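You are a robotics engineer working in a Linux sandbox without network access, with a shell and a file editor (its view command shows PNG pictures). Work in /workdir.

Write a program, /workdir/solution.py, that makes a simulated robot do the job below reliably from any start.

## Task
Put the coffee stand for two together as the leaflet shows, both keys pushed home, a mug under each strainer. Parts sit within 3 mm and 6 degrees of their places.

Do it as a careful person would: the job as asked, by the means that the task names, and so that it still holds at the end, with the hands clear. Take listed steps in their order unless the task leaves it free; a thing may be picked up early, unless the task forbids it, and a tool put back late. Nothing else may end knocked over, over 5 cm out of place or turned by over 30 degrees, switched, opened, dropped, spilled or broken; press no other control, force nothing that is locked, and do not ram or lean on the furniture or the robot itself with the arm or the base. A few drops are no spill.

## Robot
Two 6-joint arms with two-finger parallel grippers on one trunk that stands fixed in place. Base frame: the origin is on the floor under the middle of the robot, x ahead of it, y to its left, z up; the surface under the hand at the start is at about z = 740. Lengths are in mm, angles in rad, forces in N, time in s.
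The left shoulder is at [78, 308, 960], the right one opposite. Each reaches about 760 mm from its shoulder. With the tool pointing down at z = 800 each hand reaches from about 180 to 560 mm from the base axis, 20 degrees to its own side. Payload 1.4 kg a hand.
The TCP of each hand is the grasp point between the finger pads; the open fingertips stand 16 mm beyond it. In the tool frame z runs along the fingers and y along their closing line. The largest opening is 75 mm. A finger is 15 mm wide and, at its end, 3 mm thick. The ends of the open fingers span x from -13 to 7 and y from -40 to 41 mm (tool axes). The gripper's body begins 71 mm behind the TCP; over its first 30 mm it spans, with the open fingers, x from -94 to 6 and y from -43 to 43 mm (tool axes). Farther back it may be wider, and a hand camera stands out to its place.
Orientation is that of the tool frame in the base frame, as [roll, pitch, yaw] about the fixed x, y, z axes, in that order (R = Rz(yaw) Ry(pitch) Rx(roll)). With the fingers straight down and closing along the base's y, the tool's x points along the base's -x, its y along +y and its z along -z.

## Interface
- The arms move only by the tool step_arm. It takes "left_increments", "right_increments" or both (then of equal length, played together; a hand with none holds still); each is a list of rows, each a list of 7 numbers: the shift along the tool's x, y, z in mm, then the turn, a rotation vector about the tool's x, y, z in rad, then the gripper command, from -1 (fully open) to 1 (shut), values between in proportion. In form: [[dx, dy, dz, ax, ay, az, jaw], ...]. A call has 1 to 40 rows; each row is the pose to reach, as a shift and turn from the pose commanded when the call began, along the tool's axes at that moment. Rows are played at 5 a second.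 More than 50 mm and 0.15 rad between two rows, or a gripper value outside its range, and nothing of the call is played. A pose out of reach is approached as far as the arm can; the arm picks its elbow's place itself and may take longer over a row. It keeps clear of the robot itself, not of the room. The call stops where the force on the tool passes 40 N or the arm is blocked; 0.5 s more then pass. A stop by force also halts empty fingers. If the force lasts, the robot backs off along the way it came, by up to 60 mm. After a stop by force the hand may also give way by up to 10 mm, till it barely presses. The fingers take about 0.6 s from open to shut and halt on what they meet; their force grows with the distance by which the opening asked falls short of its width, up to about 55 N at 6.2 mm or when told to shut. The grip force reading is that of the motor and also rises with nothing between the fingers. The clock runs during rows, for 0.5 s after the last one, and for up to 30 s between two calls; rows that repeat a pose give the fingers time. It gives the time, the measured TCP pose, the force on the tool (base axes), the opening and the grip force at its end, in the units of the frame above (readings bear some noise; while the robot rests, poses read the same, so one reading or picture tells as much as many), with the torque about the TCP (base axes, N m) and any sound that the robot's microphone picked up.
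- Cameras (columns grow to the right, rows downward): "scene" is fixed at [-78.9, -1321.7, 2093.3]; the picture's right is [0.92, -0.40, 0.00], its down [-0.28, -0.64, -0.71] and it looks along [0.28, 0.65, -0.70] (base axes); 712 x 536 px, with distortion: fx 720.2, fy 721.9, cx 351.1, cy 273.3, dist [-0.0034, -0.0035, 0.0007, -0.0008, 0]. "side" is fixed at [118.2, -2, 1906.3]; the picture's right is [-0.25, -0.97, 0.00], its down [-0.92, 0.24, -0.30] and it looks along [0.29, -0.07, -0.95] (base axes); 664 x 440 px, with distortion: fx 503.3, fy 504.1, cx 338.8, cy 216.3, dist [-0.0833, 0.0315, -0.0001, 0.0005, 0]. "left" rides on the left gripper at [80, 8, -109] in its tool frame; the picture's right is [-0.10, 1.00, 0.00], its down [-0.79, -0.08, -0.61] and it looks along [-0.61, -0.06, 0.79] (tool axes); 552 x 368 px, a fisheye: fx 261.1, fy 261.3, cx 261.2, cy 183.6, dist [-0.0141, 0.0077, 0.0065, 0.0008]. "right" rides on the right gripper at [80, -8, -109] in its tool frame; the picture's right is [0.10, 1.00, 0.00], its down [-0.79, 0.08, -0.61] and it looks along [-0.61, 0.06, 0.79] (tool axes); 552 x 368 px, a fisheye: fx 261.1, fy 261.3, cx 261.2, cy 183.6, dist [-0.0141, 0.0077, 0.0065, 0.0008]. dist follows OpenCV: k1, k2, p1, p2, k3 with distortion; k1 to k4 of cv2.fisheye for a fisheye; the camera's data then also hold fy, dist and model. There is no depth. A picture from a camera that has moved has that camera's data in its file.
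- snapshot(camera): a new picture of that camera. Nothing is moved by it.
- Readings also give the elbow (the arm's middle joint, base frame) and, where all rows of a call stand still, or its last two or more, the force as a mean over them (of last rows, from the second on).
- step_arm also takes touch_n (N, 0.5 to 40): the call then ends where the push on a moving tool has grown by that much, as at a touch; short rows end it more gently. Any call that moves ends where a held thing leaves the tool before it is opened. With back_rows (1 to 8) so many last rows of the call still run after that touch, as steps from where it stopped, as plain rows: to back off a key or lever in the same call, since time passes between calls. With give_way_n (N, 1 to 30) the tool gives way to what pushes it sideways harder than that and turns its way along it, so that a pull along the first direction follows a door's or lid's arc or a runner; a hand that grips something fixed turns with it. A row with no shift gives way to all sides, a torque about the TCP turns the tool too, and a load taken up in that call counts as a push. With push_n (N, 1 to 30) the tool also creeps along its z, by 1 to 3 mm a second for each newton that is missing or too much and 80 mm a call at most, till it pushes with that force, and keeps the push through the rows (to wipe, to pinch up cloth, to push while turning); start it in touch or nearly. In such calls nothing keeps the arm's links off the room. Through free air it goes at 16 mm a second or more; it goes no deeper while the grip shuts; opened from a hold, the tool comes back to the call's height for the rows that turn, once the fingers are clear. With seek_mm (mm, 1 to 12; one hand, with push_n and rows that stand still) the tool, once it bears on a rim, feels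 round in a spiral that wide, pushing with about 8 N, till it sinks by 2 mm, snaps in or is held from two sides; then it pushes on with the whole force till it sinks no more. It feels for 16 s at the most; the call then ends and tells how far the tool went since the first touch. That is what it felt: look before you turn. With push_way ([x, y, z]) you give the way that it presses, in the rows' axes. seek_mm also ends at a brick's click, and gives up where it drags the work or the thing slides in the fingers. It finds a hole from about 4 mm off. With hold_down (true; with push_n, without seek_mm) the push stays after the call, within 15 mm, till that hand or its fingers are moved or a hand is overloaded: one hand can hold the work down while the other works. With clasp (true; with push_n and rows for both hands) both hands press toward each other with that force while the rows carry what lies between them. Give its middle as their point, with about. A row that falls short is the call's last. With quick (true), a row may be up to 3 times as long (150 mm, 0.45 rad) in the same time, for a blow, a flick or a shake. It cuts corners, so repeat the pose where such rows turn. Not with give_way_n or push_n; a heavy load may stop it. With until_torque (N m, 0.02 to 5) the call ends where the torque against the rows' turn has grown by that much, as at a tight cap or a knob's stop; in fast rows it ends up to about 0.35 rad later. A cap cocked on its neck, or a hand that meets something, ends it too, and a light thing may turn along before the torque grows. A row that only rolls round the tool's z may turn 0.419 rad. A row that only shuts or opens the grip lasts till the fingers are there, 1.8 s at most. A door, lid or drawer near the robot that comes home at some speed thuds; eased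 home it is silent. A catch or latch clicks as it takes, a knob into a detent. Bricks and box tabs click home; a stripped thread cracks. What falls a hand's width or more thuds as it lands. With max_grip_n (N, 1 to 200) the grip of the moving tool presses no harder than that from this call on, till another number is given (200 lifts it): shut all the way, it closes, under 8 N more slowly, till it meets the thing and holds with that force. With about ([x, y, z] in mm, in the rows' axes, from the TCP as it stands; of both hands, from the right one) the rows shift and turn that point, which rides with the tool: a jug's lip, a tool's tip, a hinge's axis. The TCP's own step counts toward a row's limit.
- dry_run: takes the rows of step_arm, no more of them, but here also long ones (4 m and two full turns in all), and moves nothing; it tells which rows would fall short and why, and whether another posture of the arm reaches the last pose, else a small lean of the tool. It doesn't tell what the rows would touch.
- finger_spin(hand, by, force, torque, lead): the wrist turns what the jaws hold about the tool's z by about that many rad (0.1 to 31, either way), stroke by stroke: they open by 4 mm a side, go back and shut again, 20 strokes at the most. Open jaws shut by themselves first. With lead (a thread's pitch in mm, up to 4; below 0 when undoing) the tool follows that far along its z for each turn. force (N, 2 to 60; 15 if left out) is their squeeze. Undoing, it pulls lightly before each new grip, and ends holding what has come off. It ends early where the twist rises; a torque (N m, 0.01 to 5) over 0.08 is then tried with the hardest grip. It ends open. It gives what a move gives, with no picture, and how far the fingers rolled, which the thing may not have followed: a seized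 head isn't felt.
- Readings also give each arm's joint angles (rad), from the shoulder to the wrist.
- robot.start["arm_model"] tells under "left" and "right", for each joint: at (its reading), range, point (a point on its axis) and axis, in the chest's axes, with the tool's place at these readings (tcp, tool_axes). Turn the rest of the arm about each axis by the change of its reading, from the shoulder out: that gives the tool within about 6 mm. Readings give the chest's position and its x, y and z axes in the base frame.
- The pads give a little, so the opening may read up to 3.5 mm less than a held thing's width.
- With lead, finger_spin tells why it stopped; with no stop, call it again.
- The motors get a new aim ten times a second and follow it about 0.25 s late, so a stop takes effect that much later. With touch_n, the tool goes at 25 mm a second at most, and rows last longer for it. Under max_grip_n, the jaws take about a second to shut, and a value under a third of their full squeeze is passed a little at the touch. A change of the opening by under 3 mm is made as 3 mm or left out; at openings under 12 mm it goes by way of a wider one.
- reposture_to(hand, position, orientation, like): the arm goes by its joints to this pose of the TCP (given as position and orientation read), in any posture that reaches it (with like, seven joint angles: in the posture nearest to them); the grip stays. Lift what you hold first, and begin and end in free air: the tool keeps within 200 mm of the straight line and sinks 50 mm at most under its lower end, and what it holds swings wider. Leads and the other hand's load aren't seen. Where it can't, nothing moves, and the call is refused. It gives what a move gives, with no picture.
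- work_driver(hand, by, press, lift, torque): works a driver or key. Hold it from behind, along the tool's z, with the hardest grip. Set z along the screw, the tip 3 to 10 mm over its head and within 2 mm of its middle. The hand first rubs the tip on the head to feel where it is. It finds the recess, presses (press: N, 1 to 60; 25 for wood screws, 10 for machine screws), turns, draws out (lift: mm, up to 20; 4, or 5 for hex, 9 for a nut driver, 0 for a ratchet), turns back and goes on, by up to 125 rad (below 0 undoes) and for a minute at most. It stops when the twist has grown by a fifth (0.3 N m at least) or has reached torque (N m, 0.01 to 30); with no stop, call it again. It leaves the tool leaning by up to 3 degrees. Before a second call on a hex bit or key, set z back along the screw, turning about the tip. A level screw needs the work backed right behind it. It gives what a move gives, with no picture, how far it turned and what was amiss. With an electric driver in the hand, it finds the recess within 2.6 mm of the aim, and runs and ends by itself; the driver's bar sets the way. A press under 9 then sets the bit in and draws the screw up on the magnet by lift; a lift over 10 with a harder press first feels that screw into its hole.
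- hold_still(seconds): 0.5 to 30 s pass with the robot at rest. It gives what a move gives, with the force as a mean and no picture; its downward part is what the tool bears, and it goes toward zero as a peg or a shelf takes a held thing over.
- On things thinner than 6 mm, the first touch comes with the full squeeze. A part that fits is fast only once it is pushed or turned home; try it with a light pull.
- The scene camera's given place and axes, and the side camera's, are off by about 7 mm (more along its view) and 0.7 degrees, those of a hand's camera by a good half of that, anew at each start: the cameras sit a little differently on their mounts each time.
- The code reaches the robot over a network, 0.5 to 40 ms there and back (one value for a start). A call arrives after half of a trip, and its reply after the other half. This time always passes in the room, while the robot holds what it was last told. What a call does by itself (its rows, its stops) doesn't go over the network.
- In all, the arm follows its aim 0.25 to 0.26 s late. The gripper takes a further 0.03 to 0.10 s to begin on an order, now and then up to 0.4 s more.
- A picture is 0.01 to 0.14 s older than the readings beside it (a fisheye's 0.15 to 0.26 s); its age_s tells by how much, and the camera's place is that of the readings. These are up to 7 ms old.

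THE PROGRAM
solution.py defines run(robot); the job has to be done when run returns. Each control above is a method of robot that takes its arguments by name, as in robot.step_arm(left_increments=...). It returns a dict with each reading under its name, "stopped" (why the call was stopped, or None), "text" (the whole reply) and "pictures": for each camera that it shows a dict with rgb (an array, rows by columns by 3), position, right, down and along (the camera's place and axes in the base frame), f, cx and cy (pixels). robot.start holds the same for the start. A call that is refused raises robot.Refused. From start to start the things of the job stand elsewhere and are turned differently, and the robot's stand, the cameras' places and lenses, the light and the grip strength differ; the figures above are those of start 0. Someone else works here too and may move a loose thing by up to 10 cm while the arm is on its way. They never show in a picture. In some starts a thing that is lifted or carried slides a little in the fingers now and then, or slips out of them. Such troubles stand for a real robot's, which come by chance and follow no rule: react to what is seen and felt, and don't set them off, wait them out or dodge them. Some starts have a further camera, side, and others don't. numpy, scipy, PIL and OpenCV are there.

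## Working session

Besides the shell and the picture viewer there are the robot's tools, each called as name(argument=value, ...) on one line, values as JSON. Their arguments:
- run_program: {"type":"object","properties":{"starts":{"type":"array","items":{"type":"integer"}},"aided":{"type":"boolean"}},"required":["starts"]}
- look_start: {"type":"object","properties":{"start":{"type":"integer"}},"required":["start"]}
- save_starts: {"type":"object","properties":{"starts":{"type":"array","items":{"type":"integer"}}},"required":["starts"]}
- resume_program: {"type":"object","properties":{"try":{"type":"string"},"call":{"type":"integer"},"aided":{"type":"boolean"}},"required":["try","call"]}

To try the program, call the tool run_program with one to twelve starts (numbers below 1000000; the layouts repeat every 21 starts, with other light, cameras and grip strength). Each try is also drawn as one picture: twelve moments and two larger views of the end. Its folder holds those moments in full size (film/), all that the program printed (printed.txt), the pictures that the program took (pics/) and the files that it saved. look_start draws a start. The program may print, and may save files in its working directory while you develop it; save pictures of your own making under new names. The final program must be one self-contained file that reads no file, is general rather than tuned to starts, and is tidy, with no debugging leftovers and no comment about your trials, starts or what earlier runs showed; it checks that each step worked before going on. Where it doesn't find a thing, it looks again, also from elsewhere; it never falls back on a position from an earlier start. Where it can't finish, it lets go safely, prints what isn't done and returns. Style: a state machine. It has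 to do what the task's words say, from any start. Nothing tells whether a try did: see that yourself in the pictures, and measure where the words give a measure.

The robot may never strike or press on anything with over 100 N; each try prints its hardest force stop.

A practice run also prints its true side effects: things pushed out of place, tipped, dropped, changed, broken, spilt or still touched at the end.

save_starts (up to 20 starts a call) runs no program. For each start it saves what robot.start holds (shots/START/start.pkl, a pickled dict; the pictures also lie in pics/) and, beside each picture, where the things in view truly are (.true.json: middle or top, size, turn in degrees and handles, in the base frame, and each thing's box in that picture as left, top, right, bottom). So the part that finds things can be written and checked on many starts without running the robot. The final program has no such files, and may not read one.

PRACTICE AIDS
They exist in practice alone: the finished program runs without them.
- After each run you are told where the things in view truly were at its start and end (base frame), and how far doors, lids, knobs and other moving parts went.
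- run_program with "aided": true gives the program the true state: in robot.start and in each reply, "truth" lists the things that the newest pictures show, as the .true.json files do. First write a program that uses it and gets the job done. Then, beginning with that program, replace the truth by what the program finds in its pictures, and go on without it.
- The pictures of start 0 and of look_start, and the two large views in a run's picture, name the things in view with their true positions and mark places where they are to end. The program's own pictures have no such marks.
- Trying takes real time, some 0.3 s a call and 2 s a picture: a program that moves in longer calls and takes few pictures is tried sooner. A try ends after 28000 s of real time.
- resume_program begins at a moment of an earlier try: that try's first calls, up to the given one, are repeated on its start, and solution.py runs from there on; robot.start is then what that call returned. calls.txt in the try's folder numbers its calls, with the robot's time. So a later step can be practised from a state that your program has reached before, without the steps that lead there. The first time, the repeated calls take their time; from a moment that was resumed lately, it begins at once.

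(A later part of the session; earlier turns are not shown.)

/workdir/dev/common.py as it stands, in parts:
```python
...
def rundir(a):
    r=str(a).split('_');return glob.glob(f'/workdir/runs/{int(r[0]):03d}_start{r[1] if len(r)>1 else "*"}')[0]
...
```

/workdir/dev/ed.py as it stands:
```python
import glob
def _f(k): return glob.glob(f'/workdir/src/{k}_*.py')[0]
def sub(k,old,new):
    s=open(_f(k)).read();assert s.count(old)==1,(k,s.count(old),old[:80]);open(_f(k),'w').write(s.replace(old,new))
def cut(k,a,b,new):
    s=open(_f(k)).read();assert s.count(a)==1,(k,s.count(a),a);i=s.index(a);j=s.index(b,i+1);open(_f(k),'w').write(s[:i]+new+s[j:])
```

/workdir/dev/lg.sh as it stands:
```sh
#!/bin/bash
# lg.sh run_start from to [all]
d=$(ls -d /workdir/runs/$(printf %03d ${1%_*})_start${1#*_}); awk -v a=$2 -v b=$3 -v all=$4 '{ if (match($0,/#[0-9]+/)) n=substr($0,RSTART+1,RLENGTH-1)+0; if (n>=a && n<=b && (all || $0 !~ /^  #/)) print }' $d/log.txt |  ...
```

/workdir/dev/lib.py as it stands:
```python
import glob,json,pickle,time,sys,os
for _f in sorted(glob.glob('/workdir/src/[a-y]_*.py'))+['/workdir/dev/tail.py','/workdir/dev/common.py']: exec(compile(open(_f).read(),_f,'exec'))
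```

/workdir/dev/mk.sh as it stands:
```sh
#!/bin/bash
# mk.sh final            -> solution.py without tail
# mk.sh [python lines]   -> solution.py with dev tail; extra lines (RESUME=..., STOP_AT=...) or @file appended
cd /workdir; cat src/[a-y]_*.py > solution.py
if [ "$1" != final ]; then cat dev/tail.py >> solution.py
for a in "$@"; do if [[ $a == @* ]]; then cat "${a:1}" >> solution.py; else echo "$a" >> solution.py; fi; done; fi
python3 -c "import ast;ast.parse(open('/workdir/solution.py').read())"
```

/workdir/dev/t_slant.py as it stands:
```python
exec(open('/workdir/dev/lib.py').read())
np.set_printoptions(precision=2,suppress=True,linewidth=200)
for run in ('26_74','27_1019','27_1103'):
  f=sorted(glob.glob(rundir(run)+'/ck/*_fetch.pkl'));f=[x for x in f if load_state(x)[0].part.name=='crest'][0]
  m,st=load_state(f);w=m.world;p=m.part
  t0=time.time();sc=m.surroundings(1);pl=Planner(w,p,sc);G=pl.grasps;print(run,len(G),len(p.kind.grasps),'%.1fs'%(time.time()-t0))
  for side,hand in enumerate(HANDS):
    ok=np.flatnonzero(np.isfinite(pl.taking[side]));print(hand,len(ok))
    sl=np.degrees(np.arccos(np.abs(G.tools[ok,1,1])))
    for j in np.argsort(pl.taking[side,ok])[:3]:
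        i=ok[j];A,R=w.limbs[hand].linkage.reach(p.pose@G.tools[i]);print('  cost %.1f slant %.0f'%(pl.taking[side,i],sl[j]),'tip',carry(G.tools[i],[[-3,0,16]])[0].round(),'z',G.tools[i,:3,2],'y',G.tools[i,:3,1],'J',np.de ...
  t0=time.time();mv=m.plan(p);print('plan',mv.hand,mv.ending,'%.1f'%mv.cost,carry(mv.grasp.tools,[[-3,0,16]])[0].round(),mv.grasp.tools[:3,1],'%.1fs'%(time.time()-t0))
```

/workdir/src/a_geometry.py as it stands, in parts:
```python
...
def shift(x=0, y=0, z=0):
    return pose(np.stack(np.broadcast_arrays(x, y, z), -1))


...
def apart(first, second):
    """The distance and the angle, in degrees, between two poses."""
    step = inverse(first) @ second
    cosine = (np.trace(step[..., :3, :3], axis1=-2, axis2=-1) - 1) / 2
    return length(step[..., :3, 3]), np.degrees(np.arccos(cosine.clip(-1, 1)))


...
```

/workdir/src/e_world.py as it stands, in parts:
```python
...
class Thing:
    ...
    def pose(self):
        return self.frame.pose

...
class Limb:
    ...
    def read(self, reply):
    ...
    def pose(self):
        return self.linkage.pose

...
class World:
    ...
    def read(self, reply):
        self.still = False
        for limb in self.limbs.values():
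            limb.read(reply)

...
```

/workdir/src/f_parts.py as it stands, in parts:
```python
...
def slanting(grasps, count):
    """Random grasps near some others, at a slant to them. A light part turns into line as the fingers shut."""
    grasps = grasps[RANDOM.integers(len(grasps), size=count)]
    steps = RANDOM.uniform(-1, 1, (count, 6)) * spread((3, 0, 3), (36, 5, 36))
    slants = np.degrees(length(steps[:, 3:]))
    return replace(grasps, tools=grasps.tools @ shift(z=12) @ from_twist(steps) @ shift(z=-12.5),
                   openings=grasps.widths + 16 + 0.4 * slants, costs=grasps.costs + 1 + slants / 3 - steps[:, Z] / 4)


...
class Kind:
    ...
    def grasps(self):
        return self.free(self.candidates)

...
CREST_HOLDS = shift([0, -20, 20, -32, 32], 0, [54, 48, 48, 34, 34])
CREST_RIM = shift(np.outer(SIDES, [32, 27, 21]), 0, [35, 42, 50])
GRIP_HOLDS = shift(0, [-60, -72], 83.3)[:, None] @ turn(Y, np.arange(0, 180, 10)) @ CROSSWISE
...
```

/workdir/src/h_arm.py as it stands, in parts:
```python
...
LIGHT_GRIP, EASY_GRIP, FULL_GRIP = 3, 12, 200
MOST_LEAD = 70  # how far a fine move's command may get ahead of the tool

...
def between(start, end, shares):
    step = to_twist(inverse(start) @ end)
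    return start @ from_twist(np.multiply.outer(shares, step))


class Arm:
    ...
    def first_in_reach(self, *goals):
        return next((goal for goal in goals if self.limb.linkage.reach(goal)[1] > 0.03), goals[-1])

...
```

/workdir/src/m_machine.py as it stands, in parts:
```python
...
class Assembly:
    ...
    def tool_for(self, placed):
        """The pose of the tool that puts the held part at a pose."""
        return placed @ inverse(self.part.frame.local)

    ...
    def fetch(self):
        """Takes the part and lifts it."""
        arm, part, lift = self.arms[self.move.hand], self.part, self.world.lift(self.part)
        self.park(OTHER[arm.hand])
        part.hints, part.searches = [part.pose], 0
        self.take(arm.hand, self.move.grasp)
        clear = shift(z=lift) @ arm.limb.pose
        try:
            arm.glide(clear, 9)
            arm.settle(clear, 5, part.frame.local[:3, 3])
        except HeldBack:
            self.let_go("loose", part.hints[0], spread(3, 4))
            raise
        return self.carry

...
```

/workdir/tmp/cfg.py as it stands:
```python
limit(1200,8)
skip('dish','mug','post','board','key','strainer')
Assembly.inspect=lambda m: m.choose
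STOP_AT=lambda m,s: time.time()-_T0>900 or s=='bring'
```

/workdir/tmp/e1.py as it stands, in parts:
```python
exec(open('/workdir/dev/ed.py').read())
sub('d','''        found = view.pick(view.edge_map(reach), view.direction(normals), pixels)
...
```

```bash
cd /workdir; W=170 dev/lg.sh 28_1208 62 93 all | grep -v "^LOOK"; echo; W=170 dev/lg.sh 28_1271 105 118 all | grep -v "^LOOK"; echo OK; W=170 dev/lg.sh 28_1313 62 82 all | grep -v "^LOOK"
```

```text
 #62 116.8 l n1 d[0.3 -0.1 10.7] p[679.8 -21.6 821.4] F[-11.9 6.9 3.1] g29.3 0.0 
 #63 117.5 l n1 d[0.8 0.1 9.5] p[688.4 -23.3 818.5] F[-5.5 2.8 1.2] g29.3 0.1 
 #64 118.3 l n1 d[0.8 -2.7 11.2] p[697.9 -29.2 813.1] F[-8.1 4. 2.4] g29.3 0.0 
 #65 119.2 l n2 d[-0.2 -2.7 -0.7] p[695.4 -32.1 812.] F[9.7 -5.9 -3.3] g29.3 0.0 
 #66 119.9 l n1 d[0.2 -0.1 6.6] p[700.5 -33.7 811.2] F[-13.7 7.5 4.] g29.3 0.0 
 #67 120.6 l n1 d[0.5 -1.3 7.2] p[705.9 -38.2 807.1] F[3.5 -1.7 -0.9] g29.3 0.1 
 #68 121.4 l n1 d[-0.4 -0.6 6.1] p[709.7 -42.5 804.6] F[-13.8 7.3 3.5] g29.3 0.0 
 #69 122.1 l n1 d[-0.4 0.4 6.4] p[715.9 -46.6 803.5] F[-9.9 5.1 1.4] g29.3 0.3 
 #70 123.0 l n2 d[0.7 0.1 -0.6] p[712.9 -44.3 793.1] F[3.2 -1.9 -0.6] g29.3 0.1 
 #71 124.0 l n2 d[-6.9 1.6 -0.9] p[713.9 -44.5 800.1] F[-10.9 4.5 2.6] g29.3 0.0 
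 #72 124.9 l n2 d[-2.3 0.3 0.3] p[715.3 -46.7 805.2] F[3.9 -2.2 -1.5] g29.3 0.1 
 #73 125.8 l n2 d[1.7 0.2 0.1] p[715.7 -46.4 806.9] F[-3.4 1.4 1.4] g29.3 0.2 
 #74 126.7 l n2 d[2.7 -0.4 0.4] p[715.6 -46.1 804.6] F[3.8 -2.6 -1.4] g29.3 0.0 
 #75 128.0 l n3 d[0. 0. 0.] p[714. -48. 804.4] F[-1.9 1.7 1.1] g7.2 59.9 {'max_grip_n': 200} 
 #76 128.7 l n1 d[-6.8 1.3 -2.7] p[713.2 -48.9 805.2] F[-0.2 0.4 -1.6] g7.2 60.0 
 #77 129.4 l n1 d[-11. 2.9 -4.2] p[713.4 -48.9 807.] F[11.8 -6.6 -7.] g7.2 60.1 
 #78 130.5 l n2 d[-14.7 3.5 -5.8] p[712.7 -46.9 807.1] F[-2.2 1.7 -7.2] g7.2 59.9 
 #79 131.4 l n2 d[-20. 3.6 -6.6] p[710.3 -46.4 812.1] F[14.7 -9. -13.1] g6.5 60.0 
 #80 133.2 l n2 d[-15.1 3.3 -3.3] p[718.9 -49.2 882.5] F[0.6 0.1 -0.5] g0.0 43.2 
!! stopped in row 2 (left hand): the held thing left the tool; the commanded pose is now the measured one | left joints allow a turn about the tool's z of: [1.745, -2.269
TROUBLE the crest has left the fingers
STATE #80 t=133 real=193 recover crest
STATE #80 t=133 real=193 choose crest
 #81 136.3 l n13 d[61.9 317.2 -336.7] p[639.3 391.7 993.8] F[-0.5 -0.2 -1.9] g0.0 43.1 
 #82 139.2 l n12 d[268.6 129.4 -338.6] p[200.4 505.2 1023.6] F[-0.6 -1.6 -1.3] g0.0 43.4 
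 crest loose in base [-379.8 91.2 3.7 0. 0. -89.7] sd [2.64 3.55 3.44 2.9 3.11 2.68]
 TRUTH [-380.4 91.9 36.] yaw 90.0 tilt 1 est-truth [0.6 -0.7 -0.3]
STATE #83 t=139 real=202 locate crest
 #84 144.1 r n15 d[-68.5 235.6 113.6] p[456.1 -432.8 948.4] F[5.4 -2.9 2.] g75.0 0.1 
 #85 147.6 r n15 d[-249.8 267.1 146.2] p[571.3 -74.6 833.3] F[-5.6 -2. 1.6] g75.0 0.0 
 #86 148.3 r n1 d[0. 0. 0.] p[571.5 -75.2 833.2] F[-1. 0. -0.7] g75.0 0.1 
 crest loose in base [-379.8 91.6 4.2 -0.4 -0.8 -90.9] sd [1.28 2.96 1.78 2.65 1.98 2.15]
 TRUTH [-380.4 91.9 36.] yaw 90.0 tilt 1 est-truth [0.5 0.1 0.2]
 #88 153.2 r n8 d[-26.4 -26.3 29.6] p[585.2 -29.5 831.3] F[-8.5 -6.8 0.9] g75.0 0.0 
 #89 153.9 r n1 d[0. 0. 0.] p[584.8 -28.2 832.] F[-2.5 -1.9 -0.4] g75.0 0.1 
 crest loose in base [-379.8 91.8 4.7 -0. -0.5 -90.5] sd [1.04 1.9 1.17 1.68 1.28 1.13]
 TRUTH [-380.4 91.9 36.] yaw 90.0 tilt 1 est-truth [0.5 0.1 0.7]
STATE #90 t=154 real=224 choose crest
 #91 158.1 r n12 d[371.7 -9.9 -180.7] p[492.1 -409.7 958.2] F[-5.4 -0.3 -2.3] g75.0 0.1 
 #92 161.1 r n12 d[257. -13.9 -165.8] p[204. -491.7 1025.1] F[-0.4 2.7 -3.7] g75.0 0.0 
 crest loose in base [-379.7 91.6 4.6 -0.2 -0.6 -90.4] sd [1. 1.76 1.09 1.62 1.27 1.06]
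 TRUTH [-380.4 91.9 36.] yaw 90.0 tilt 1 est-truth [0.6 -0. 0.6]
PLAN crest 4.4s left w8 tcp[43.4 1.7 49.1] z[-0.92 -0.13 -0.36] > hand [297.9 -116.1 968.7] cost 35.6
STATE #93 t=161 real=237 fetch crest

 #105 184.7 l n1 d[3.6 2.1 1.1] p[669.1 -12.5 824.] F[-1.5 0. 0.9] g30.0 0.0 
 #106 185.4 l n1 d[0.4 -0.1 10.6] p[676. -16.5 816.2] F[-5. 2.3 1.8] g30.0 0.1 
 #107 186.2 l n1 d[0.1 -0.2 10.8] p[684.7 -22.4 813.4] F[-8.7 4.6 1.1] g30.0 0.2 
 #108 186.9 l n1 d[2.4 -0.5 10.7] p[692. -26.6 806.4] F[-8.2 4.5 2.3] g30.0 0.0 
 #109 187.6 l n1 d[0.2 0. 6.5] p[696.8 -30.1 803.3] F[-13. 7.4 2.1] g30.0 0.0 
 #110 188.3 l n1 d[-0.3 -0.2 6.5] p[702.7 -33.4 801.6] F[-13.4 7. 2.9] g30.0 0.0 
 #111 189.0 l n1 d[0.4 -1. 6.3] p[706.8 -36.5 797.9] F[-11.7 6.3 3.] g30.0 0.1 
 #112 189.7 l n1 d[-0.5 -0.9 6.6] p[711.7 -40.5 795.7] F[-10.4 4.2 1.8] g30.0 0.1 
 #113 191.1 l n3 d[0. 0. 0.] p[709.2 -42.1 791.7] F[-4.7 2.6 0.4] g7.0 60.1 {'max_grip_n': 200} 
 #114 191.8 l n1 d[-6.7 1. -3.1] p[708.5 -42.2 792.1] F[-7.8 3.5 -0.8] g7.0 59.3 
 #115 192.5 l n1 d[-11.3 2. -4.8] p[708.5 -41.5 794.2] F[10. -5.4 -6.6] g7.0 60.3 
 #116 193.4 l n2 d[-14.9 2.1 -6.1] p[707.8 -41.2 795.3] F[2.7 -1.7 -8.9] g7.0 60.3 
 #117 194.8 l n2 d[-19.1 2.8 -7.5] p[714.5 -42.8 853.4] F[2.7 -0.3 -1.2] g0.0 46.2 
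!! stopped in row 2 (left hand): the held thing left the tool; the commanded pose is now the measured one | left joints allow a turn about the tool's z of: [1.745, -1.222
TROUBLE the crest has left the fingers
STATE #117 t=195 real=271 recover crest
STATE #117 t=195 real=271 choose crest
 #118 198.0 l n13 d[47.7 312.7 -339.9] p[634.9 394.1 984.9] F[10.4 1.9 2.9] g0.0 46.6 
OK
 #62 113.6 l n1 d[0.2 -1. 6.7] p[714.4 -43.9 813.9] F[-12.5 5.9 2.9] g28.6 0.1 
 #63 114.3 l n1 d[-0.1 -0.9 6.4] p[722.5 -46.7 818.6] F[-10.3 5.3 2.8] g28.6 0.1 
 #64 115.4 l n2 d[4.6 -3.2 -0.] p[715.8 -49.1 803.8] F[9.1 -4.2 -2.8] g28.6 0.1 
 #65 116.3 l n2 d[-5.5 2.1 -0.7] p[719.1 -48. 809.8] F[9.5 -4.7 -3.3] g28.6 0.1 
 #66 117.3 l n2 d[-1.4 -0.4 -0.6] p[717.7 -50.3 810.5] F[-6.8 4.3 2.6] g28.6 0.1 
 #67 118.4 l n2 d[-0.6 1.4 -0.6] p[716.3 -46.9 803.9] F[-10.5 5.4 2.5] g28.6 0.0 
 #68 119.3 l n2 d[-5.8 0.7 -0.1] p[720.4 -49.8 818.] F[10.7 -5.7 -3.5] g28.6 0.1 
 #69 120.6 l n3 d[0. 0. 0.] p[718.1 -51.8 815.2] F[0.9 -0.9 0.2] g6.8 59.8 {'max_grip_n': 200} 
 #70 121.3 l n1 d[-7. 0.9 -2.4] p[717.2 -52.7 815.5] F[-4.1 2.2 0.] g6.8 60.1 
 #71 122.0 l n1 d[-11.7 2.3 -3.9] p[716.6 -50.3 817.9] F[13.4 -6.7 -5.6] g6.5 60.1 
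 #72 122.9 l n2 d[-15.5 1.7 -3.9] p[719.5 -49.8 851.6] F[11.1 -4.9 -1.6] g6.8 60.3 
 #73 123.6 l n1 d[2. -1.9 0.5] p[717.3 -50.3 846.3] F[-1. 1.1 0.4] g6.8 59.9 
STATE #73 t=124 real=178 carry crest
 #74 124.3 l n1 d[0. 0. 0.] p[717.3 -50.3 846.5] F[-1.7 0.8 -0.4] g6.8 59.7 
 crest held in base [-385.5 89. 37.1 -3.2 8.6 -87.6] sd [2.65 0.75 0.91 0.73 0.96 0.58] off grasp [-3.9 -0.2 -4.9 -2.5 -0.5 0.5]
 TRUTH [-379. 87.7 69.] yaw 90.0 tilt 8 est-truth [-2.2 -0.6 -0.2]
PLAN crest 0.2s left w8 tcp[38. 0.2 60.6] z[-0.91 -0.04 -0.41] > hand [324.3 5.6 1059.9] cost 9.6
STATE #75 t=124 real=181 hand_over crest
 #76 128.7 l n16 d[-140. -181.6 -469.7] p[272.2 36.4 1101.6] F[1.2 -1.3 3.2] g6.8 60.0 
 #77 129.6 l n2 d[-3.2 1.2 -2.7] p[269.2 38.2 1102.7] F[0.4 0.2 -1.8] g6.8 60.2 
 #78 130.3 l n1 d[0. 0. 0.] p[269. 38.1 1102.7] F[-0.3 -0.9 -1.2] g6.8 60.3 
 crest held in base [-140.5 -275.7 313.6 -33.3 51.8 -118.5] sd [2.7 1.2 1.11 0.67 0.9 0.58] off grasp [-4.1 -0.7 -5.4 -3.4 -0.3 0.7]
 TRUTH [-116.7 -286.4 333.] yaw 53.0 tilt 50 est-truth [-2.9 -2.1 1.1]
 #80 132.1 r n3 d[0. 0. 0.] p[199.8 -489.9 1024.5] F[-0.9 -0.3 -0.7] g29.6 0.1 {'max_grip_n': 200} 
 #81 135.7 r n15 d[37.7 223.6 -36.1] p[349.2 -315.9 1046.1] F[1.3 -1. 1.9] g29.6 0.1 
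 #82 139.0 r n14 d[-120.2 239.6 -50.1] p[270.6 -62. 1113.4] F[1.5 1. 2.2] g29.6 0.2 
```

```bash
cd /workdir; export OMP_NUM_THREADS=1; cat dev/common.py | head -40; grep -n "def hand_balls" -B14 -A14 src/*.py | cut -d- -f3- | cut -c1-140
cat > dev/t_bind.py <<'EOF'
exec(open('/workdir/dev/lib.py').read())
np.set_printoptions(precision=1,suppress=True,linewidth=200)
def calls(run):
    f=open(rundir(run)+'/calls.pkl','rb');out={}
    while True:
        try: n,name,k,r=pickle.load(f);out[n]=(name,k,r)
        except EOFError: return out
for run,hand,a,b in (('28_1208','left',74,80),('28_1271','left',112,117),('28_1313','left',68,73)):
    C=calls(run);print(run)
    for n in range(a,b+1):
        r=C[n][2];R=Rotation.from_euler('xyz',r[hand+'_orientation']).as_matrix()
        print(n,np.array(r[hand+'_position']),'J',np.degrees(r[hand+'_joint angles']),'F',np.array(r[hand+'_contact_force']),'M',np.array2string(R.T@np.array(r[hand+'_moment']),precision=2),r[hand+'_finger_gap'])
EOF
python3 dev/t_bind.py
```

```text
import glob,json,pickle,time,sys,os
np.set_printoptions(precision=2, suppress=True, linewidth=170)
NAMES={'stand base':'base','top board':'board','wooden key':'key','painted crest':'crest','drip dish':'dish','blue enamel mug':'mug','strainer cone':'strainer','stand post':'post'}
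SH=dict(base=BASE,board=BOARD,key=KEY,crest=CREST,dish=DISH,mug=MUG,strainer=STRAINER,post=POST)
def truthpose(t):
    k=NAMES[t['name']];c=np.array(t['centre'],float);R=turn(Z,t['yaw'])
    if k=='post' and t['tilt']>45: R=R@turn(Y,-90);return k,pose(c)@R@shift(z=-117)
    p=(pose(c)@R@pose(-np.array({'mug':[11,0,0],'strainer':[0,-22,0]}.get(k,[0,0,0]))));p[2,3]=t['foot_top_z'][0]
    return k,p
def truth(i):
    th={}
    for f in glob.glob(f'/workdir/shots/{i}/pics/*.true.json'):
        for t in json.load(open(f))['things']: th[(t['name'],tuple(t['centre']))]=t
    out=[truthpose(t) for k,t in sorted(th.items()) if k[0] in NAMES]
    if 'base' not in dict(out):
        c=dict(out)['crest'];out.append(('base',c@shift(-85,-380,-4)@turn(Z,-90)))
    return out
def bright(rgb,sc=2): return cv2.resize(np.ascontiguousarray((255*(rgb/230).clip(0,1)**.7).astype('uint8')[...,::-1]),None,fx=sc,fy=sc,interpolation=cv2.INTER_CUBIC)
def overlay(world,view,fits,sc=2,things=None):
    im=bright(view.rgb,sc);bl=world.blockers(view.frame);C=inverse(view.frame.pose)
    for t in things or fits:
        e=visible_edges(view,t.shape,C@t.pose,bl(t),3);u=view.pixels(carry(C@t.pose,e.points));f=fits.get(t);col=(255,255,0) if f is None else (0,255,0) if f.quality>GOOD_FIT else (255,0,255)
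        for a in u: cv2.circle(im,tuple(np.round(((a+.5)*sc-.5)*16).astype(int)),7,col,-1,cv2.LINE_AA,4)
        if f and len(u): cv2.putText(im,f'{f.quality:.2f}',tuple((u.mean(0)*sc).astype(int)),0,.45,(0,255,255),1)
    return im
def sheet(ims,cols,f='/workdir/tmp/a.png'):
    ims=[cv2.resize(i,ims[0].shape[1::-1]) for i in ims]
    while len(ims)%cols: ims.append(ims[0]*0)
    cv2.imwrite(f,np.vstack([np.hstack(ims[i:i+cols]) for i in range(0,len(ims),cols)]))
def deg(t): return np.r_[t[:3],np.degrees(t[3:])]
def true_world(i):
    w,B=_true_world(i);fill(w.used,loft(*[t.points for t in w.present()]),1);return w,B
def _true_world(i):
    s=pickle.load(open(f'/workdir/shots/{i}/start.pkl','rb'));w=World(s);tr=truth(i);B=dict(tr)['base']
    def add(k,sh,M,st='loose'): t=w.add(k,sh);t.put(st,M,spread(.3,.1));return t
    for k,M in tr: add(k,SH[k],M,'fixed' if k=='base' else 'loose')
    add('battens',BATTENS,B,'fixed');add('leaflet',LEAFLET,B@shift(0,280,0),'fixed')
    a,b=[t.pose for t in w.named('strainer')];add('rack',RACK,pose((a[:3,3]+b[:3,3])/2-[0,0,27],a[:3,:3]),'fixed')
    add('holder',HOLDER,dict(tr)['crest']@shift(z=-4),'fixed')
    q=carry(inverse(B),np.c_[PLAN.reshape(-1,2),np.zeros(PLAN.size//2)]);w.table=((abs(q[:,0])<700)&(q[:,1]>-350)&(q[:,1]<500)).reshape(PLAN.shape[:2]).astype('uint8')
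    for z, count in ((14.5, 3), (9, 4), (2, 4), (-7, 4), (-18, 4), (-32, 4), (-46, 4), (-62, 4)):
        low, high, thick = (np.interp(-z, -FINGER[:, 0], FINGER[:, k]) for k in (1, 2, 4))
        radius, low, high = thick / 2, min(low, -7), max(high, 7)
        rows.append(string([low + radius, side * radius, z], [high - radius, side * radius, z], radius, count))
    return loft(*rows)


FINGER_BALLS = loft(*map(finger_balls, SIDES))
HAND_BALLS = loft(
    *[string([x, -28, -86], [x, 28, -86], 17, 4) for x in (-78, -44, -10)],
    string([-44, 0, -112], [-44, 0, -170], 33, 3), string([0, 0, -115], [60, 0, -117], 8, 4))
CAMERA_BALL = {"left": [86, 8, -117, 18], "right": [86, -8, -117, 18]}


src/b_shapes.py:240:def hand_balls(hand, gap):
    """The gripper, for each opening, as balls in the tool's frame; its fingers come first."""
    balls = loft(FINGER_BALLS, HAND_BALLS, CAMERA_BALL[hand])
    outward = np.zeros_like(balls)
    outward[:len(FINGER_BALLS), Y] = np.sign(FINGER_BALLS[:, Y]) / 2
    return balls + np.multiply.outer(gap, outward)


def link_balls(points, directions):
    """The arm from its shoulder to its wrist as balls, given the joints' points and axes."""
    shoulder, elbow, pitch, wrist = np.moveaxis(points[..., 1:5, :], -2, 0)
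    across, up = directions[..., 1, :], directions[..., 4, :]
    knuckle = elbow + 0.057 * (pitch - elbow) + 0.231 * np.cross(pitch - elbow, across)
    return np.concatenate([string(0.35 * shoulder + 0.65 * elbow, elbow, 42, 4), string(knuckle, pitch, 37, 7),
                           string(wrist, wrist + 70 * up, 40, 3)], -2)
28_1208
74 [715.6 -46.1 804.6] J [ 27.3  86.4   0.   27.9  -3.5  84.  -14.6] F [ 3.8 -2.6 -1.4] M [ 0.    0.02 -0.03] 29.3
75 [714.  -48.  804.4] J [ 27.3  86.4   0.   28.1  -3.7  83.7 -12.6] F [-1.9  1.7  1.1] M [ 0.16 -0.03 -0.39] 7.2
76 [713.2 -48.9 805.2] J [ 27.4  86.1   0.   28.4  -3.7  83.8 -12.4] F [-0.2  0.4 -1.6] M [ 0.15 -0.09 -0.45] 7.2
77 [713.4 -48.9 807. ] J [ 27.5  85.8   0.   28.5  -3.6  83.8 -12.4] F [11.8 -6.6 -7. ] M [ 0.19 -0.1  -0.5 ] 7.2
78 [712.7 -46.9 807.1] J [ 27.3  85.    0.   30.   -3.9  83.7 -12.4] F [-2.2  1.7 -7.2] M [ 0.17 -0.22 -0.51] 7.2
79 [710.3 -46.4 812.1] J [ 27.4  84.7   0.   28.2   0.   84.1 -12.7] F [ 14.7  -9.  -13.1] M [-0.02 -0.23 -0.39] 6.5
80 [718.9 -49.2 882.5] J [ 27.4  78.7   0.   28.    1.6  83.8 -14.4] F [ 0.6  0.1 -0.5] M [ 0.02 -0.01 -0.  ] 0.0
28_1271
112 [711.7 -40.5 795.7] J [ 26.7  86.9   0.   26.6   0.1  83.  -12.2] F [-10.4   4.2   1.8] M [-0.   -0.08 -0.  ] 30.0
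113 [709.2 -42.1 791.7] J [ 26.8  87.9   0.   24.8   1.7  82.6 -11.5] F [-4.7  2.6  0.4] M [ 0.28 -0.   -0.2 ] 7.0
114 [708.5 -42.2 792.1] J [ 26.8  87.4   0.   25.7   1.4  82.6 -11.3] F [-7.8  3.5 -0.8] M [ 0.15 -0.09 -0.19] 7.0
115 [708.5 -41.5 794.2] J [ 26.8  86.5   0.   27.    0.9  82.6 -11.3] F [10.  -5.4 -6.6] M [ 0.21  0.09 -0.26] 7.0
116 [707.8 -41.2 795.3] J [ 26.8  86.3   0.   27.1   1.3  82.8 -11.2] F [ 2.7 -1.7 -8.9] M [ 0.2  -0.13 -0.25] 7.0
117 [714.5 -42.8 853.4] J [ 26.8  82.9   0.   22.2   7.8  83.1 -12. ] F [ 2.7 -0.3 -1.2] M [0.03 0.01 0.01] 0.0
28_1313
68 [720.4 -49.8 818. ] J [ 26.3  87.3   0.   25.5  -4.8  80.3 -10.2] F [10.7 -5.7 -3.5] M [-0.02  0.13  0.03] 28.6
69 [718.1 -51.8 815.2] J [ 26.5  87.3   0.   25.7  -4.7  79.8 -10.2] F [ 0.9 -0.9  0.2] M [ 0.11 -0.06 -0.03] 6.8
70 [717.2 -52.7 815.5] J [ 26.6  87.1   0.   26.   -4.7  79.9 -10.2] F [-4.1  2.2  0. ] M [ 0.13 -0.2  -0.03] 6.8
71 [716.6 -50.3 817.9] J [ 26.4  86.2   0.   26.6  -3.4  79.9 -10.2] F [13.4 -6.7 -5.6] M [ 0.22 -0.06 -0.07] 6.5
72 [719.5 -49.8 851.6] J [ 26.3  81.7   0.   29.6  -3.8  80.1 -10. ] F [11.1 -4.9 -1.6] M [0.08 0.11 0.01] 6.8
73 [717.3 -50.3 846.3] J [ 26.4  81.7   0.   30.2  -3.6  80.2 -10.1] F [-1.   1.1  0.4] M [-0.01  0.01  0.  ] 6.8
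```

```bash
cd /workdir; export OMP_NUM_THREADS=1; cat > tmp/e.py <<'EOF'
exec(open('/workdir/dev/ed.py').read())
sub('f','''[32, 27, 21]), 0, [35, 42, 50])''','''[29, 24, 18]), 0, [34, 41, 48])''')
sub('f','''slants / 3 - steps[:, Z] / 4)''','''slants / 4 - steps[:, Z] / 4)''')
sub('m','''        clear = shift(z=lift) @ arm.limb.pose
        try:
''','''        clear, in_line = shift(z=lift) @ arm.limb.pose, shift(z=lift) @ self.tool_for(part.hints[0])
        if part.name == "crest" and (slant := apart(clear, in_line)[1]) > 6:
            slot = part.hints[0][:3, X]
            turned = between(clear, in_line, min(0.8, 20 / slant) * np.array([1, 0.6, 0.3, 0]))
            clear = arm.first_in_reach(*pose(-18 * slot * (slot @ clear[:3, Z])) @ turned)
        try:
''')
sub('m','''        """Takes the part and lifts it."""
''','''        """Takes the part and lifts it.

        A crest that is held at a slant would bind in its holder, so the hand turns into line and draws it nearer.
        """
''')
sub('h','MOST_LEAD = 70','MOST_LEAD = 110')
EOF
python3 tmp/e.py; grep -n "hints" src/*.py | cut -c1-160; python3 dev/t_slant.py | grep -v "^  cost 1[6-9]"; dev/mk.sh @tmp/cfg.py
```

```text
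src/e_world.py:11:        self.hints, self.decoys = [], []  # poses near which it may well be when it is missing, and where it wasn't
src/e_world.py:35:    def lose(self, *hints):
src/e_world.py:38:        self.hints, self.leads, self.status = list(hints), [], "missing"
src/e_world.py:152:        """Where to look next for the missing things: at hints, then at leads and round the table in turn."""
src/e_world.py:155:                other.hints = list(found.pose @ shift(ENDS * 95))
src/e_world.py:156:        hints, leads = [], []
src/e_world.py:159:            hints += [carry(hint, [thing.shape.middle])[0] for hint in thing.hints]
src/e_world.py:162:        fresh = [spot for spot in hints + leads
src/e_world.py:164:        middle = np.mean(hints[:1] or [thing.pose[:3, 3] for thing in self.present()] or [(400, 0, 0)], 0)
src/e_world.py:368:        for hint in thing.hints if view.fisheye else ():
src/m_machine.py:398:        part.hints, part.searches = [part.pose], 0
src/m_machine.py:400:        clear, in_line = shift(z=lift) @ arm.limb.pose, shift(z=lift) @ self.tool_for(part.hints[0])
src/m_machine.py:402:            slot = part.hints[0][:3, X]
src/m_machine.py:409:            self.let_go("loose", part.hints[0], spread(3, 4))
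src/m_machine.py:611:            part.lose(below, *part.hints, *[self.place(seat) for seat in self.open_seats(part.name)])
26_74 2886 2424 3.4s
left 401
  cost 12.6 slant 15 tip [24. -0. 46.] z [-0.91 -0.18 -0.38] y [ 0.1  -0.97  0.24] J [-27.  88.  26.  -1.  -6.  17.] room 0.05
  cost 13.0 slant 23 tip [28.  0. 38.] z [-0.89 -0.21 -0.39] y [ 0.04 -0.92  0.4 ] J [-28.  87.  30.  -3.  -4.  26.] room 0.08
  cost 13.1 slant 15 tip [25.  0. 45.] z [-0.92 -0.1  -0.37] y [-0.01 -0.96  0.26] J [-26.  88.  26.  -1. -13.  21.] room 0.05
right 85
  cost 14.4 slant 43 tip [10. -3. 48.] z [-0.73 -0.54 -0.41] y [ 0.65 -0.73 -0.21] J [ 27.  85.  30.   6. -32.   4.] room 0.09
  cost 15.0 slant 41 tip [11. -3. 45.] z [-0.76 -0.53 -0.38] y [ 0.63 -0.75 -0.21] J [ 27.  86.  30.   3. -35.   4.] room 0.09
  cost 15.2 slant 36 tip [16.  0. 48.] z [-0.9  -0.31 -0.32] y [ 0.07 -0.81  0.59] J [ 29.  85.  35.   3. -51.  64.] room 0.14
plan left hand 28.8 [28.  0. 39.] [ 0.06 -0.97  0.23] 3.5s
27_1019 2930 2424 3.5s
left 404
  cost 13.6 slant 22 tip [24.  0. 45.] z [-0.92 -0.17 -0.35] y [ 0.03 -0.93  0.37] J [-28.  88.  29.  -6.  -5.  25.] room 0.08
  cost 14.0 slant 18 tip [24.  0. 45.] z [-0.91 -0.19 -0.37] y [ 0.08 -0.95  0.29] J [-28.  89.  25.  -2.  -4.  20.] room 0.04
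  cost 14.1 slant 29 tip [23.  1. 43.] z [-0.92 -0.18 -0.35] y [-0.02 -0.87  0.49] J [-29.  88.  30.  -8.  -4.  33.] room 0.09
right 125
  cost 13.5 slant 37 tip [-12.   0.  53.] z [-0.9  -0.31 -0.31] y [ 0.07 -0.8   0.59] J [ 26.  86.  32.   1. -48.  61.] room 0.11
  cost 13.6 slant 38 tip [10.  1. 45.] z [-0.9  -0.28 -0.33] y [ 0.02 -0.79  0.61] J [ 29.  86.  32.   4. -51.  67.] room 0.11
  cost 13.9 slant 36 tip [-9.  1. 52.] z [-0.91 -0.28 -0.31] y [ 0.06 -0.81  0.58] J [ 27.  89.  26.   5. -50.  61.] room 0.05
plan right seat 25.2 [-11.   1.  49.] [ 0.06 -0.79  0.61] 4.5s
27_1103 2935 2424 3.8s
left 405
  cost 13.2 slant 24 tip [25.  1. 44.] z [-0.92 -0.12 -0.37] y [-0.04 -0.92  0.4 ] J [-28.  87.  31.  -5. -10.  29.] room 0.10
  cost 13.3 slant 23 tip [22.  0. 44.] z [-0.91 -0.17 -0.37] y [ 0.02 -0.92  0.39] J [-28.  89.  27.  -4.  -6.  27.] room 0.06
  cost 13.3 slant 24 tip [21.  1. 44.] z [-0.92 -0.15 -0.36] y [-0.01 -0.91  0.4 ] J [-28.  89.  28.  -5.  -7.  28.] room 0.07
right 133
  cost 13.5 slant 38 tip [-10.   1.  52.] z [-0.92 -0.28 -0.29] y [ 0.05 -0.79  0.61] J [ 27.  87.  31.   1. -52.  63.] room 0.09
  cost 13.9 slant 37 tip [-9.  1. 51.] z [-0.9 -0.3 -0.3] y [ 0.07 -0.8   0.6 ] J [ 27.  85.  34.  -1. -50.  62.] room 0.13
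  cost 13.9 slant 37 tip [-8.  1. 54.] z [-0.92 -0.27 -0.29] y [ 0.05 -0.8   0.6 ] J [ 27.  88.  28.   3. -52.  62.] room 0.07
plan right seat 25.2 [ 9.  1. 47.] [ 0.03 -0.81  0.59] 4.6s
```

```bash
cd /workdir; export OMP_NUM_THREADS=1; cat > tmp/e.py <<'EOF'
exec(open('/workdir/dev/ed.py').read())
sub('f','''costs=grasps.costs + 1 + slants / 4 - steps[:, Z] / 4)''','''costs=grasps.costs + 1 + (slants / 10) ** 2 - steps[:, Z] / 4)''')
sub('f','''                   openings=grasps.widths + 16 + 0.4 * slants, costs''','''                   openings=grasps.widths + 16 + 0.4 * slants,
                   costs''')
EOF
python3 tmp/e.py; python3 dev/t_slant.py | grep -v "^  cost 1[6-9]\|^  cost 2"; dev/mk.sh @tmp/cfg.py
```

```text
26_74 2886 2424 3.4s
left 401
  cost 11.1 slant 15 tip [24. -0. 46.] z [-0.91 -0.18 -0.38] y [ 0.1  -0.97  0.24] J [-27.  88.  26.  -1.  -6.  17.] room 0.05
  cost 11.6 slant 15 tip [25.  0. 45.] z [-0.92 -0.1  -0.37] y [-0.01 -0.96  0.26] J [-26.  88.  26.  -1. -13.  21.] room 0.05
  cost 11.7 slant 14 tip [25. -0. 44.] z [-0.91 -0.16 -0.38] y [ 0.07 -0.97  0.23] J [-27.  88.  27.  -2.  -8.  17.] room 0.06
right 68
plan left hand 25.8 [28.  0. 39.] [ 0.06 -0.97  0.23] 3.1s
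27_1019 2930 2424 3.5s
left 404
  cost 12.7 slant 18 tip [24.  0. 45.] z [-0.91 -0.19 -0.37] y [ 0.08 -0.95  0.29] J [-28.  89.  25.  -2.  -4.  20.] room 0.04
  cost 12.9 slant 22 tip [24.  0. 45.] z [-0.92 -0.17 -0.35] y [ 0.03 -0.93  0.37] J [-28.  88.  29.  -6.  -5.  25.] room 0.08
  cost 13.0 slant 16 tip [24.  0. 45.] z [-0.91 -0.16 -0.37] y [ 0.06 -0.96  0.26] J [-27.  90.  23.  -1.  -7.  19.] room 0.03
right 114
plan left hand 27.7 [24.  0. 44.] [ 0.06 -0.95  0.31] 4.6s
27_1103 2935 2424 3.9s
left 405
  cost 12.0 slant 17 tip [24.  0. 45.] z [-0.92 -0.14 -0.36] y [ 0.03 -0.96  0.29] J [-27.  88.  28.  -4.  -9.  21.] room 0.07
  cost 12.2 slant 19 tip [25.  1. 44.] z [-0.92 -0.1  -0.37] y [-0.03 -0.95  0.32] J [-27.  89.  26.  -2. -11.  25.] room 0.05
  cost 12.5 slant 17 tip [17.  0. 52.] z [-0.93 -0.15 -0.33] y [ 0.06 -0.96  0.28] J [-28.  90.  24.  -4.  -8.  20.] room 0.03
right 119
plan left hand 26.6 [19.  0. 52.] [ 0.09 -0.96  0.28] 4.8s
```

run_program(starts=[1208,1229,1271,1334,1355], aided=true)

```text
start 1208: the program ran to its end; ended at 178 s after 114 calls; force stops 0; side effects: duo crest is still touched; picture: runs/029_start1208/film.png
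truly, at the start (base frame, mm): stand post middle [553.0, -103.0, 749.0], turned 138.0 degrees; wooden key middle [760.0, -332.0, 750.0], turned -50.0 degrees; drip dish middle [343.0, -150.0, 748.0], turned 43.0 degrees; blue enamel mug middle [336.0, -661.0, 771.0], turned 52.0 degrees; strainer cone middle [80.0, -573.0, 812.0], turned -45.0 degrees; stand post middle [652.0, -69.0, 749.0], turned 127.0 degrees; wooden key middle [492.0, 124.0, 750.0], turned -50.0 degrees; drip dish middle [202.0, -174.0, 748.0], turned -32.0 degrees; blue enamel mug middle [202.0, -487.0, 771.0], turned -161.0 degrees; strainer cone middle [148.0, -641.0, 812.0], turned -45.0 degrees; top board middle [512.0, -420.0, 759.0], turned -139.0 degrees; painted crest middle [750.0, -71.0, 776.0], turned -45.0 degrees; stand base middle [421.0, -279.0, 756.0], turned -135.0 degrees
truly, at the end (base frame, mm): stand post middle [553.0, -103.0, 749.0], turned 138.0 degrees; wooden key middle [760.0, -332.0, 750.0], turned -50.0 degrees; drip dish middle [343.0, -150.0, 748.0], turned 43.0 degrees; blue enamel mug middle [336.0, -661.0, 771.0], turned 52.0 degrees; strainer cone middle [80.0, -573.0, 812.0], turned -45.0 degrees; stand post middle [652.0, -69.0, 749.0], turned 127.0 degrees; wooden key middle [492.0, 124.0, 750.0], turned -50.0 degrees; drip dish middle [202.0, -174.0, 748.0], turned -32.0 degrees; blue enamel mug middle [202.0, -487.0, 771.0], turned -161.0 degrees; strainer cone middle [148.0, -641.0, 812.0], turned -45.0 degrees; top board middle [512.0, -420.0, 759.0], turned -139.0 degrees; painted crest middle [383.0, 114.0, 997.0], turned -54.0 degrees

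start 1229: the program ran to its end; ended at 166 s after 106 calls; force stops 0; side effects: duo crest is still touched; picture: runs/029_start1229/film.png
truly, at the start (base frame, mm): stand post middle [553.0, -103.0, 749.0], turned 138.0 degrees; wooden key middle [760.0, -332.0, 750.0], turned -50.0 degrees; drip dish middle [343.0, -150.0, 748.0], turned 43.0 degrees; blue enamel mug middle [336.0, -661.0, 771.0], turned 52.0 degrees; strainer cone middle [80.0, -573.0, 812.0], turned -45.0 degrees; stand post middle [652.0, -69.0, 749.0], turned 127.0 degrees; wooden key middle [492.0, 124.0, 750.0], turned -50.0 degrees; drip dish middle [202.0, -174.0, 748.0], turned -32.0 degrees; blue enamel mug middle [202.0, -487.0, 771.0], turned -161.0 degrees; strainer cone middle [148.0, -641.0, 812.0], turned -45.0 degrees; top board middle [512.0, -420.0, 759.0], turned -139.0 degrees; painted crest middle [750.0, -71.0, 776.0], turned -45.0 degrees; stand base middle [421.0, -279.0, 756.0], turned -135.0 degrees
truly, at the end (base frame, mm): stand post middle [553.0, -103.0, 749.0], turned 138.0 degrees; wooden key middle [760.0, -332.0, 750.0], turned -50.0 degrees; drip dish middle [343.0, -150.0, 748.0], turned 43.0 degrees; blue enamel mug middle [336.0, -661.0, 771.0], turned 52.0 degrees; strainer cone middle [80.0, -573.0, 812.0], turned -45.0 degrees; stand post middle [652.0, -69.0, 749.0], turned 127.0 degrees; wooden key middle [492.0, 124.0, 750.0], turned -50.0 degrees; drip dish middle [202.0, -174.0, 748.0], turned -32.0 degrees; blue enamel mug middle [202.0, -487.0, 771.0], turned -161.0 degrees; strainer cone middle [148.0, -641.0, 812.0], turned -45.0 degrees; top board middle [512.0, -420.0, 759.0], turned -139.0 degrees; painted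 crest middle [376.0, -4.0, 1075.0], turned -57.0 degrees; stand base middle [421.0, -279.0, 756.0], turned -135.0 degrees

start 1271: the program ran to its end; ended at 172 s after 107 calls; force stops 0; side effects: duo crest is still touched; picture: runs/029_start1271/film.png
truly, at the start (base frame, mm): stand post middle [553.0, -103.0, 749.0], turned 138.0 degrees; wooden key middle [760.0, -332.0, 750.0], turned -50.0 degrees; drip dish middle [343.0, -150.0, 748.0], turned 43.0 degrees; blue enamel mug middle [336.0, -661.0, 771.0], turned 52.0 degrees; strainer cone middle [80.0, -573.0, 812.0], turned -45.0 degrees; stand post middle [652.0, -69.0, 749.0], turned 127.0 degrees; wooden key middle [492.0, 124.0, 750.0], turned -50.0 degrees; drip dish middle [202.0, -174.0, 748.0], turned -32.0 degrees; blue enamel mug middle [202.0, -487.0, 771.0], turned -161.0 degrees; strainer cone middle [148.0, -641.0, 812.0], turned -45.0 degrees; top board middle [512.0, -420.0, 759.0], turned -139.0 degrees; painted crest middle [750.0, -71.0, 776.0], turned -45.0 degrees; stand base middle [421.0, -279.0, 756.0], turned -135.0 degrees
truly, at the end (base frame, mm): stand post middle [553.0, -103.0, 749.0], turned 138.0 degrees; wooden key middle [760.0, -332.0, 750.0], turned -50.0 degrees; drip dish middle [343.0, -150.0, 748.0], turned 43.0 degrees; blue enamel mug middle [336.0, -661.0, 771.0], turned 52.0 degrees; strainer cone middle [80.0, -573.0, 812.0], turned -45.0 degrees; stand post middle [652.0, -69.0, 749.0], turned 127.0 degrees; wooden key middle [492.0, 124.0, 750.0], turned -50.0 degrees; drip dish middle [202.0, -174.0, 748.0], turned -32.0 degrees; blue enamel mug middle [202.0, -487.0, 771.0], turned -161.0 degrees; strainer cone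 middle [148.0, -641.0, 812.0], turned -45.0 degrees; top board middle [512.0, -420.0, 759.0], turned -139.0 degrees; painted crest middle [302.0, 103.0, 1080.0], turned -73.0 degrees

start 1334: the program ran to its end; ended at 166 s after 108 calls; force stops 0; side effects: duo crest is still touched; picture: runs/029_start1334/film.png
truly, at the start (base frame, mm): stand post middle [553.0, -103.0, 749.0], turned 138.0 degrees; wooden key middle [760.0, -332.0, 750.0], turned -50.0 degrees; drip dish middle [343.0, -150.0, 748.0], turned 43.0 degrees; blue enamel mug middle [336.0, -661.0, 771.0], turned 52.0 degrees; strainer cone middle [80.0, -573.0, 812.0], turned -45.0 degrees; stand post middle [652.0, -69.0, 749.0], turned 127.0 degrees; wooden key middle [492.0, 124.0, 750.0], turned -50.0 degrees; drip dish middle [202.0, -174.0, 748.0], turned -32.0 degrees; blue enamel mug middle [202.0, -487.0, 771.0], turned -161.0 degrees; strainer cone middle [148.0, -641.0, 812.0], turned -45.0 degrees; top board middle [512.0, -420.0, 759.0], turned -139.0 degrees; painted crest middle [750.0, -71.0, 776.0], turned -45.0 degrees; stand base middle [421.0, -279.0, 756.0], turned -135.0 degrees
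truly, at the end (base frame, mm): stand post middle [553.0, -103.0, 749.0], turned 138.0 degrees; wooden key middle [760.0, -332.0, 750.0], turned -50.0 degrees; drip dish middle [343.0, -150.0, 748.0], turned 43.0 degrees; blue enamel mug middle [336.0, -661.0, 771.0], turned 52.0 degrees; strainer cone middle [80.0, -573.0, 812.0], turned -45.0 degrees; stand post middle [652.0, -69.0, 749.0], turned 127.0 degrees; wooden key middle [492.0, 124.0, 750.0], turned -50.0 degrees; drip dish middle [202.0, -174.0, 748.0], turned -32.0 degrees; blue enamel mug middle [202.0, -487.0, 771.0], turned -161.0 degrees; strainer cone middle [148.0, -641.0, 812.0], turned -45.0 degrees; top board middle [512.0, -420.0, 759.0], turned -139.0 degrees; painted crest middle [379.0, -117.0, 997.0], turned -84.0 degrees; stand base middle [421.0, -279.0, 756.0], turned -135.0 degrees

start 1355: the program ran to its end; ended at 169 s after 111 calls; force stops 0; side effects: duo crest is still touched; picture: runs/029_start1355/film.png
truly, at the start (base frame, mm): stand post middle [553.0, -103.0, 749.0], turned 138.0 degrees; wooden key middle [760.0, -332.0, 750.0], turned -50.0 degrees; drip dish middle [343.0, -150.0, 748.0], turned 43.0 degrees; blue enamel mug middle [336.0, -661.0, 771.0], turned 52.0 degrees; strainer cone middle [80.0, -573.0, 812.0], turned -45.0 degrees; stand post middle [652.0, -69.0, 749.0], turned 127.0 degrees; wooden key middle [492.0, 124.0, 750.0], turned -50.0 degrees; drip dish middle [202.0, -174.0, 748.0], turned -32.0 degrees; blue enamel mug middle [202.0, -487.0, 771.0], turned -161.0 degrees; strainer cone middle [148.0, -641.0, 812.0], turned -45.0 degrees; top board middle [512.0, -420.0, 759.0], turned -139.0 degrees; painted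 crest middle [750.0, -71.0, 776.0], turned -45.0 degrees; stand base middle [421.0, -279.0, 756.0], turned -135.0 degrees
truly, at the end (base frame, mm): stand post middle [553.0, -103.0, 749.0], turned 138.0 degrees; wooden key middle [760.0, -332.0, 750.0], turned -50.0 degrees; drip dish middle [343.0, -150.0, 748.0], turned 43.0 degrees; blue enamel mug middle [336.0, -661.0, 771.0], turned 52.0 degrees; strainer cone middle [80.0, -573.0, 812.0], turned -45.0 degrees; stand post middle [652.0, -69.0, 749.0], turned 127.0 degrees; wooden key middle [492.0, 124.0, 750.0], turned -50.0 degrees; drip dish middle [202.0, -174.0, 748.0], turned -32.0 degrees; blue enamel mug middle [202.0, -487.0, 771.0], turned -161.0 degrees; strainer cone middle [148.0, -641.0, 812.0], turned -45.0 degrees; top board middle [512.0, -420.0, 759.0], turned -139.0 degrees; painted crest middle [382.0, 105.0, 1077.0], turned -62.0 degrees
```

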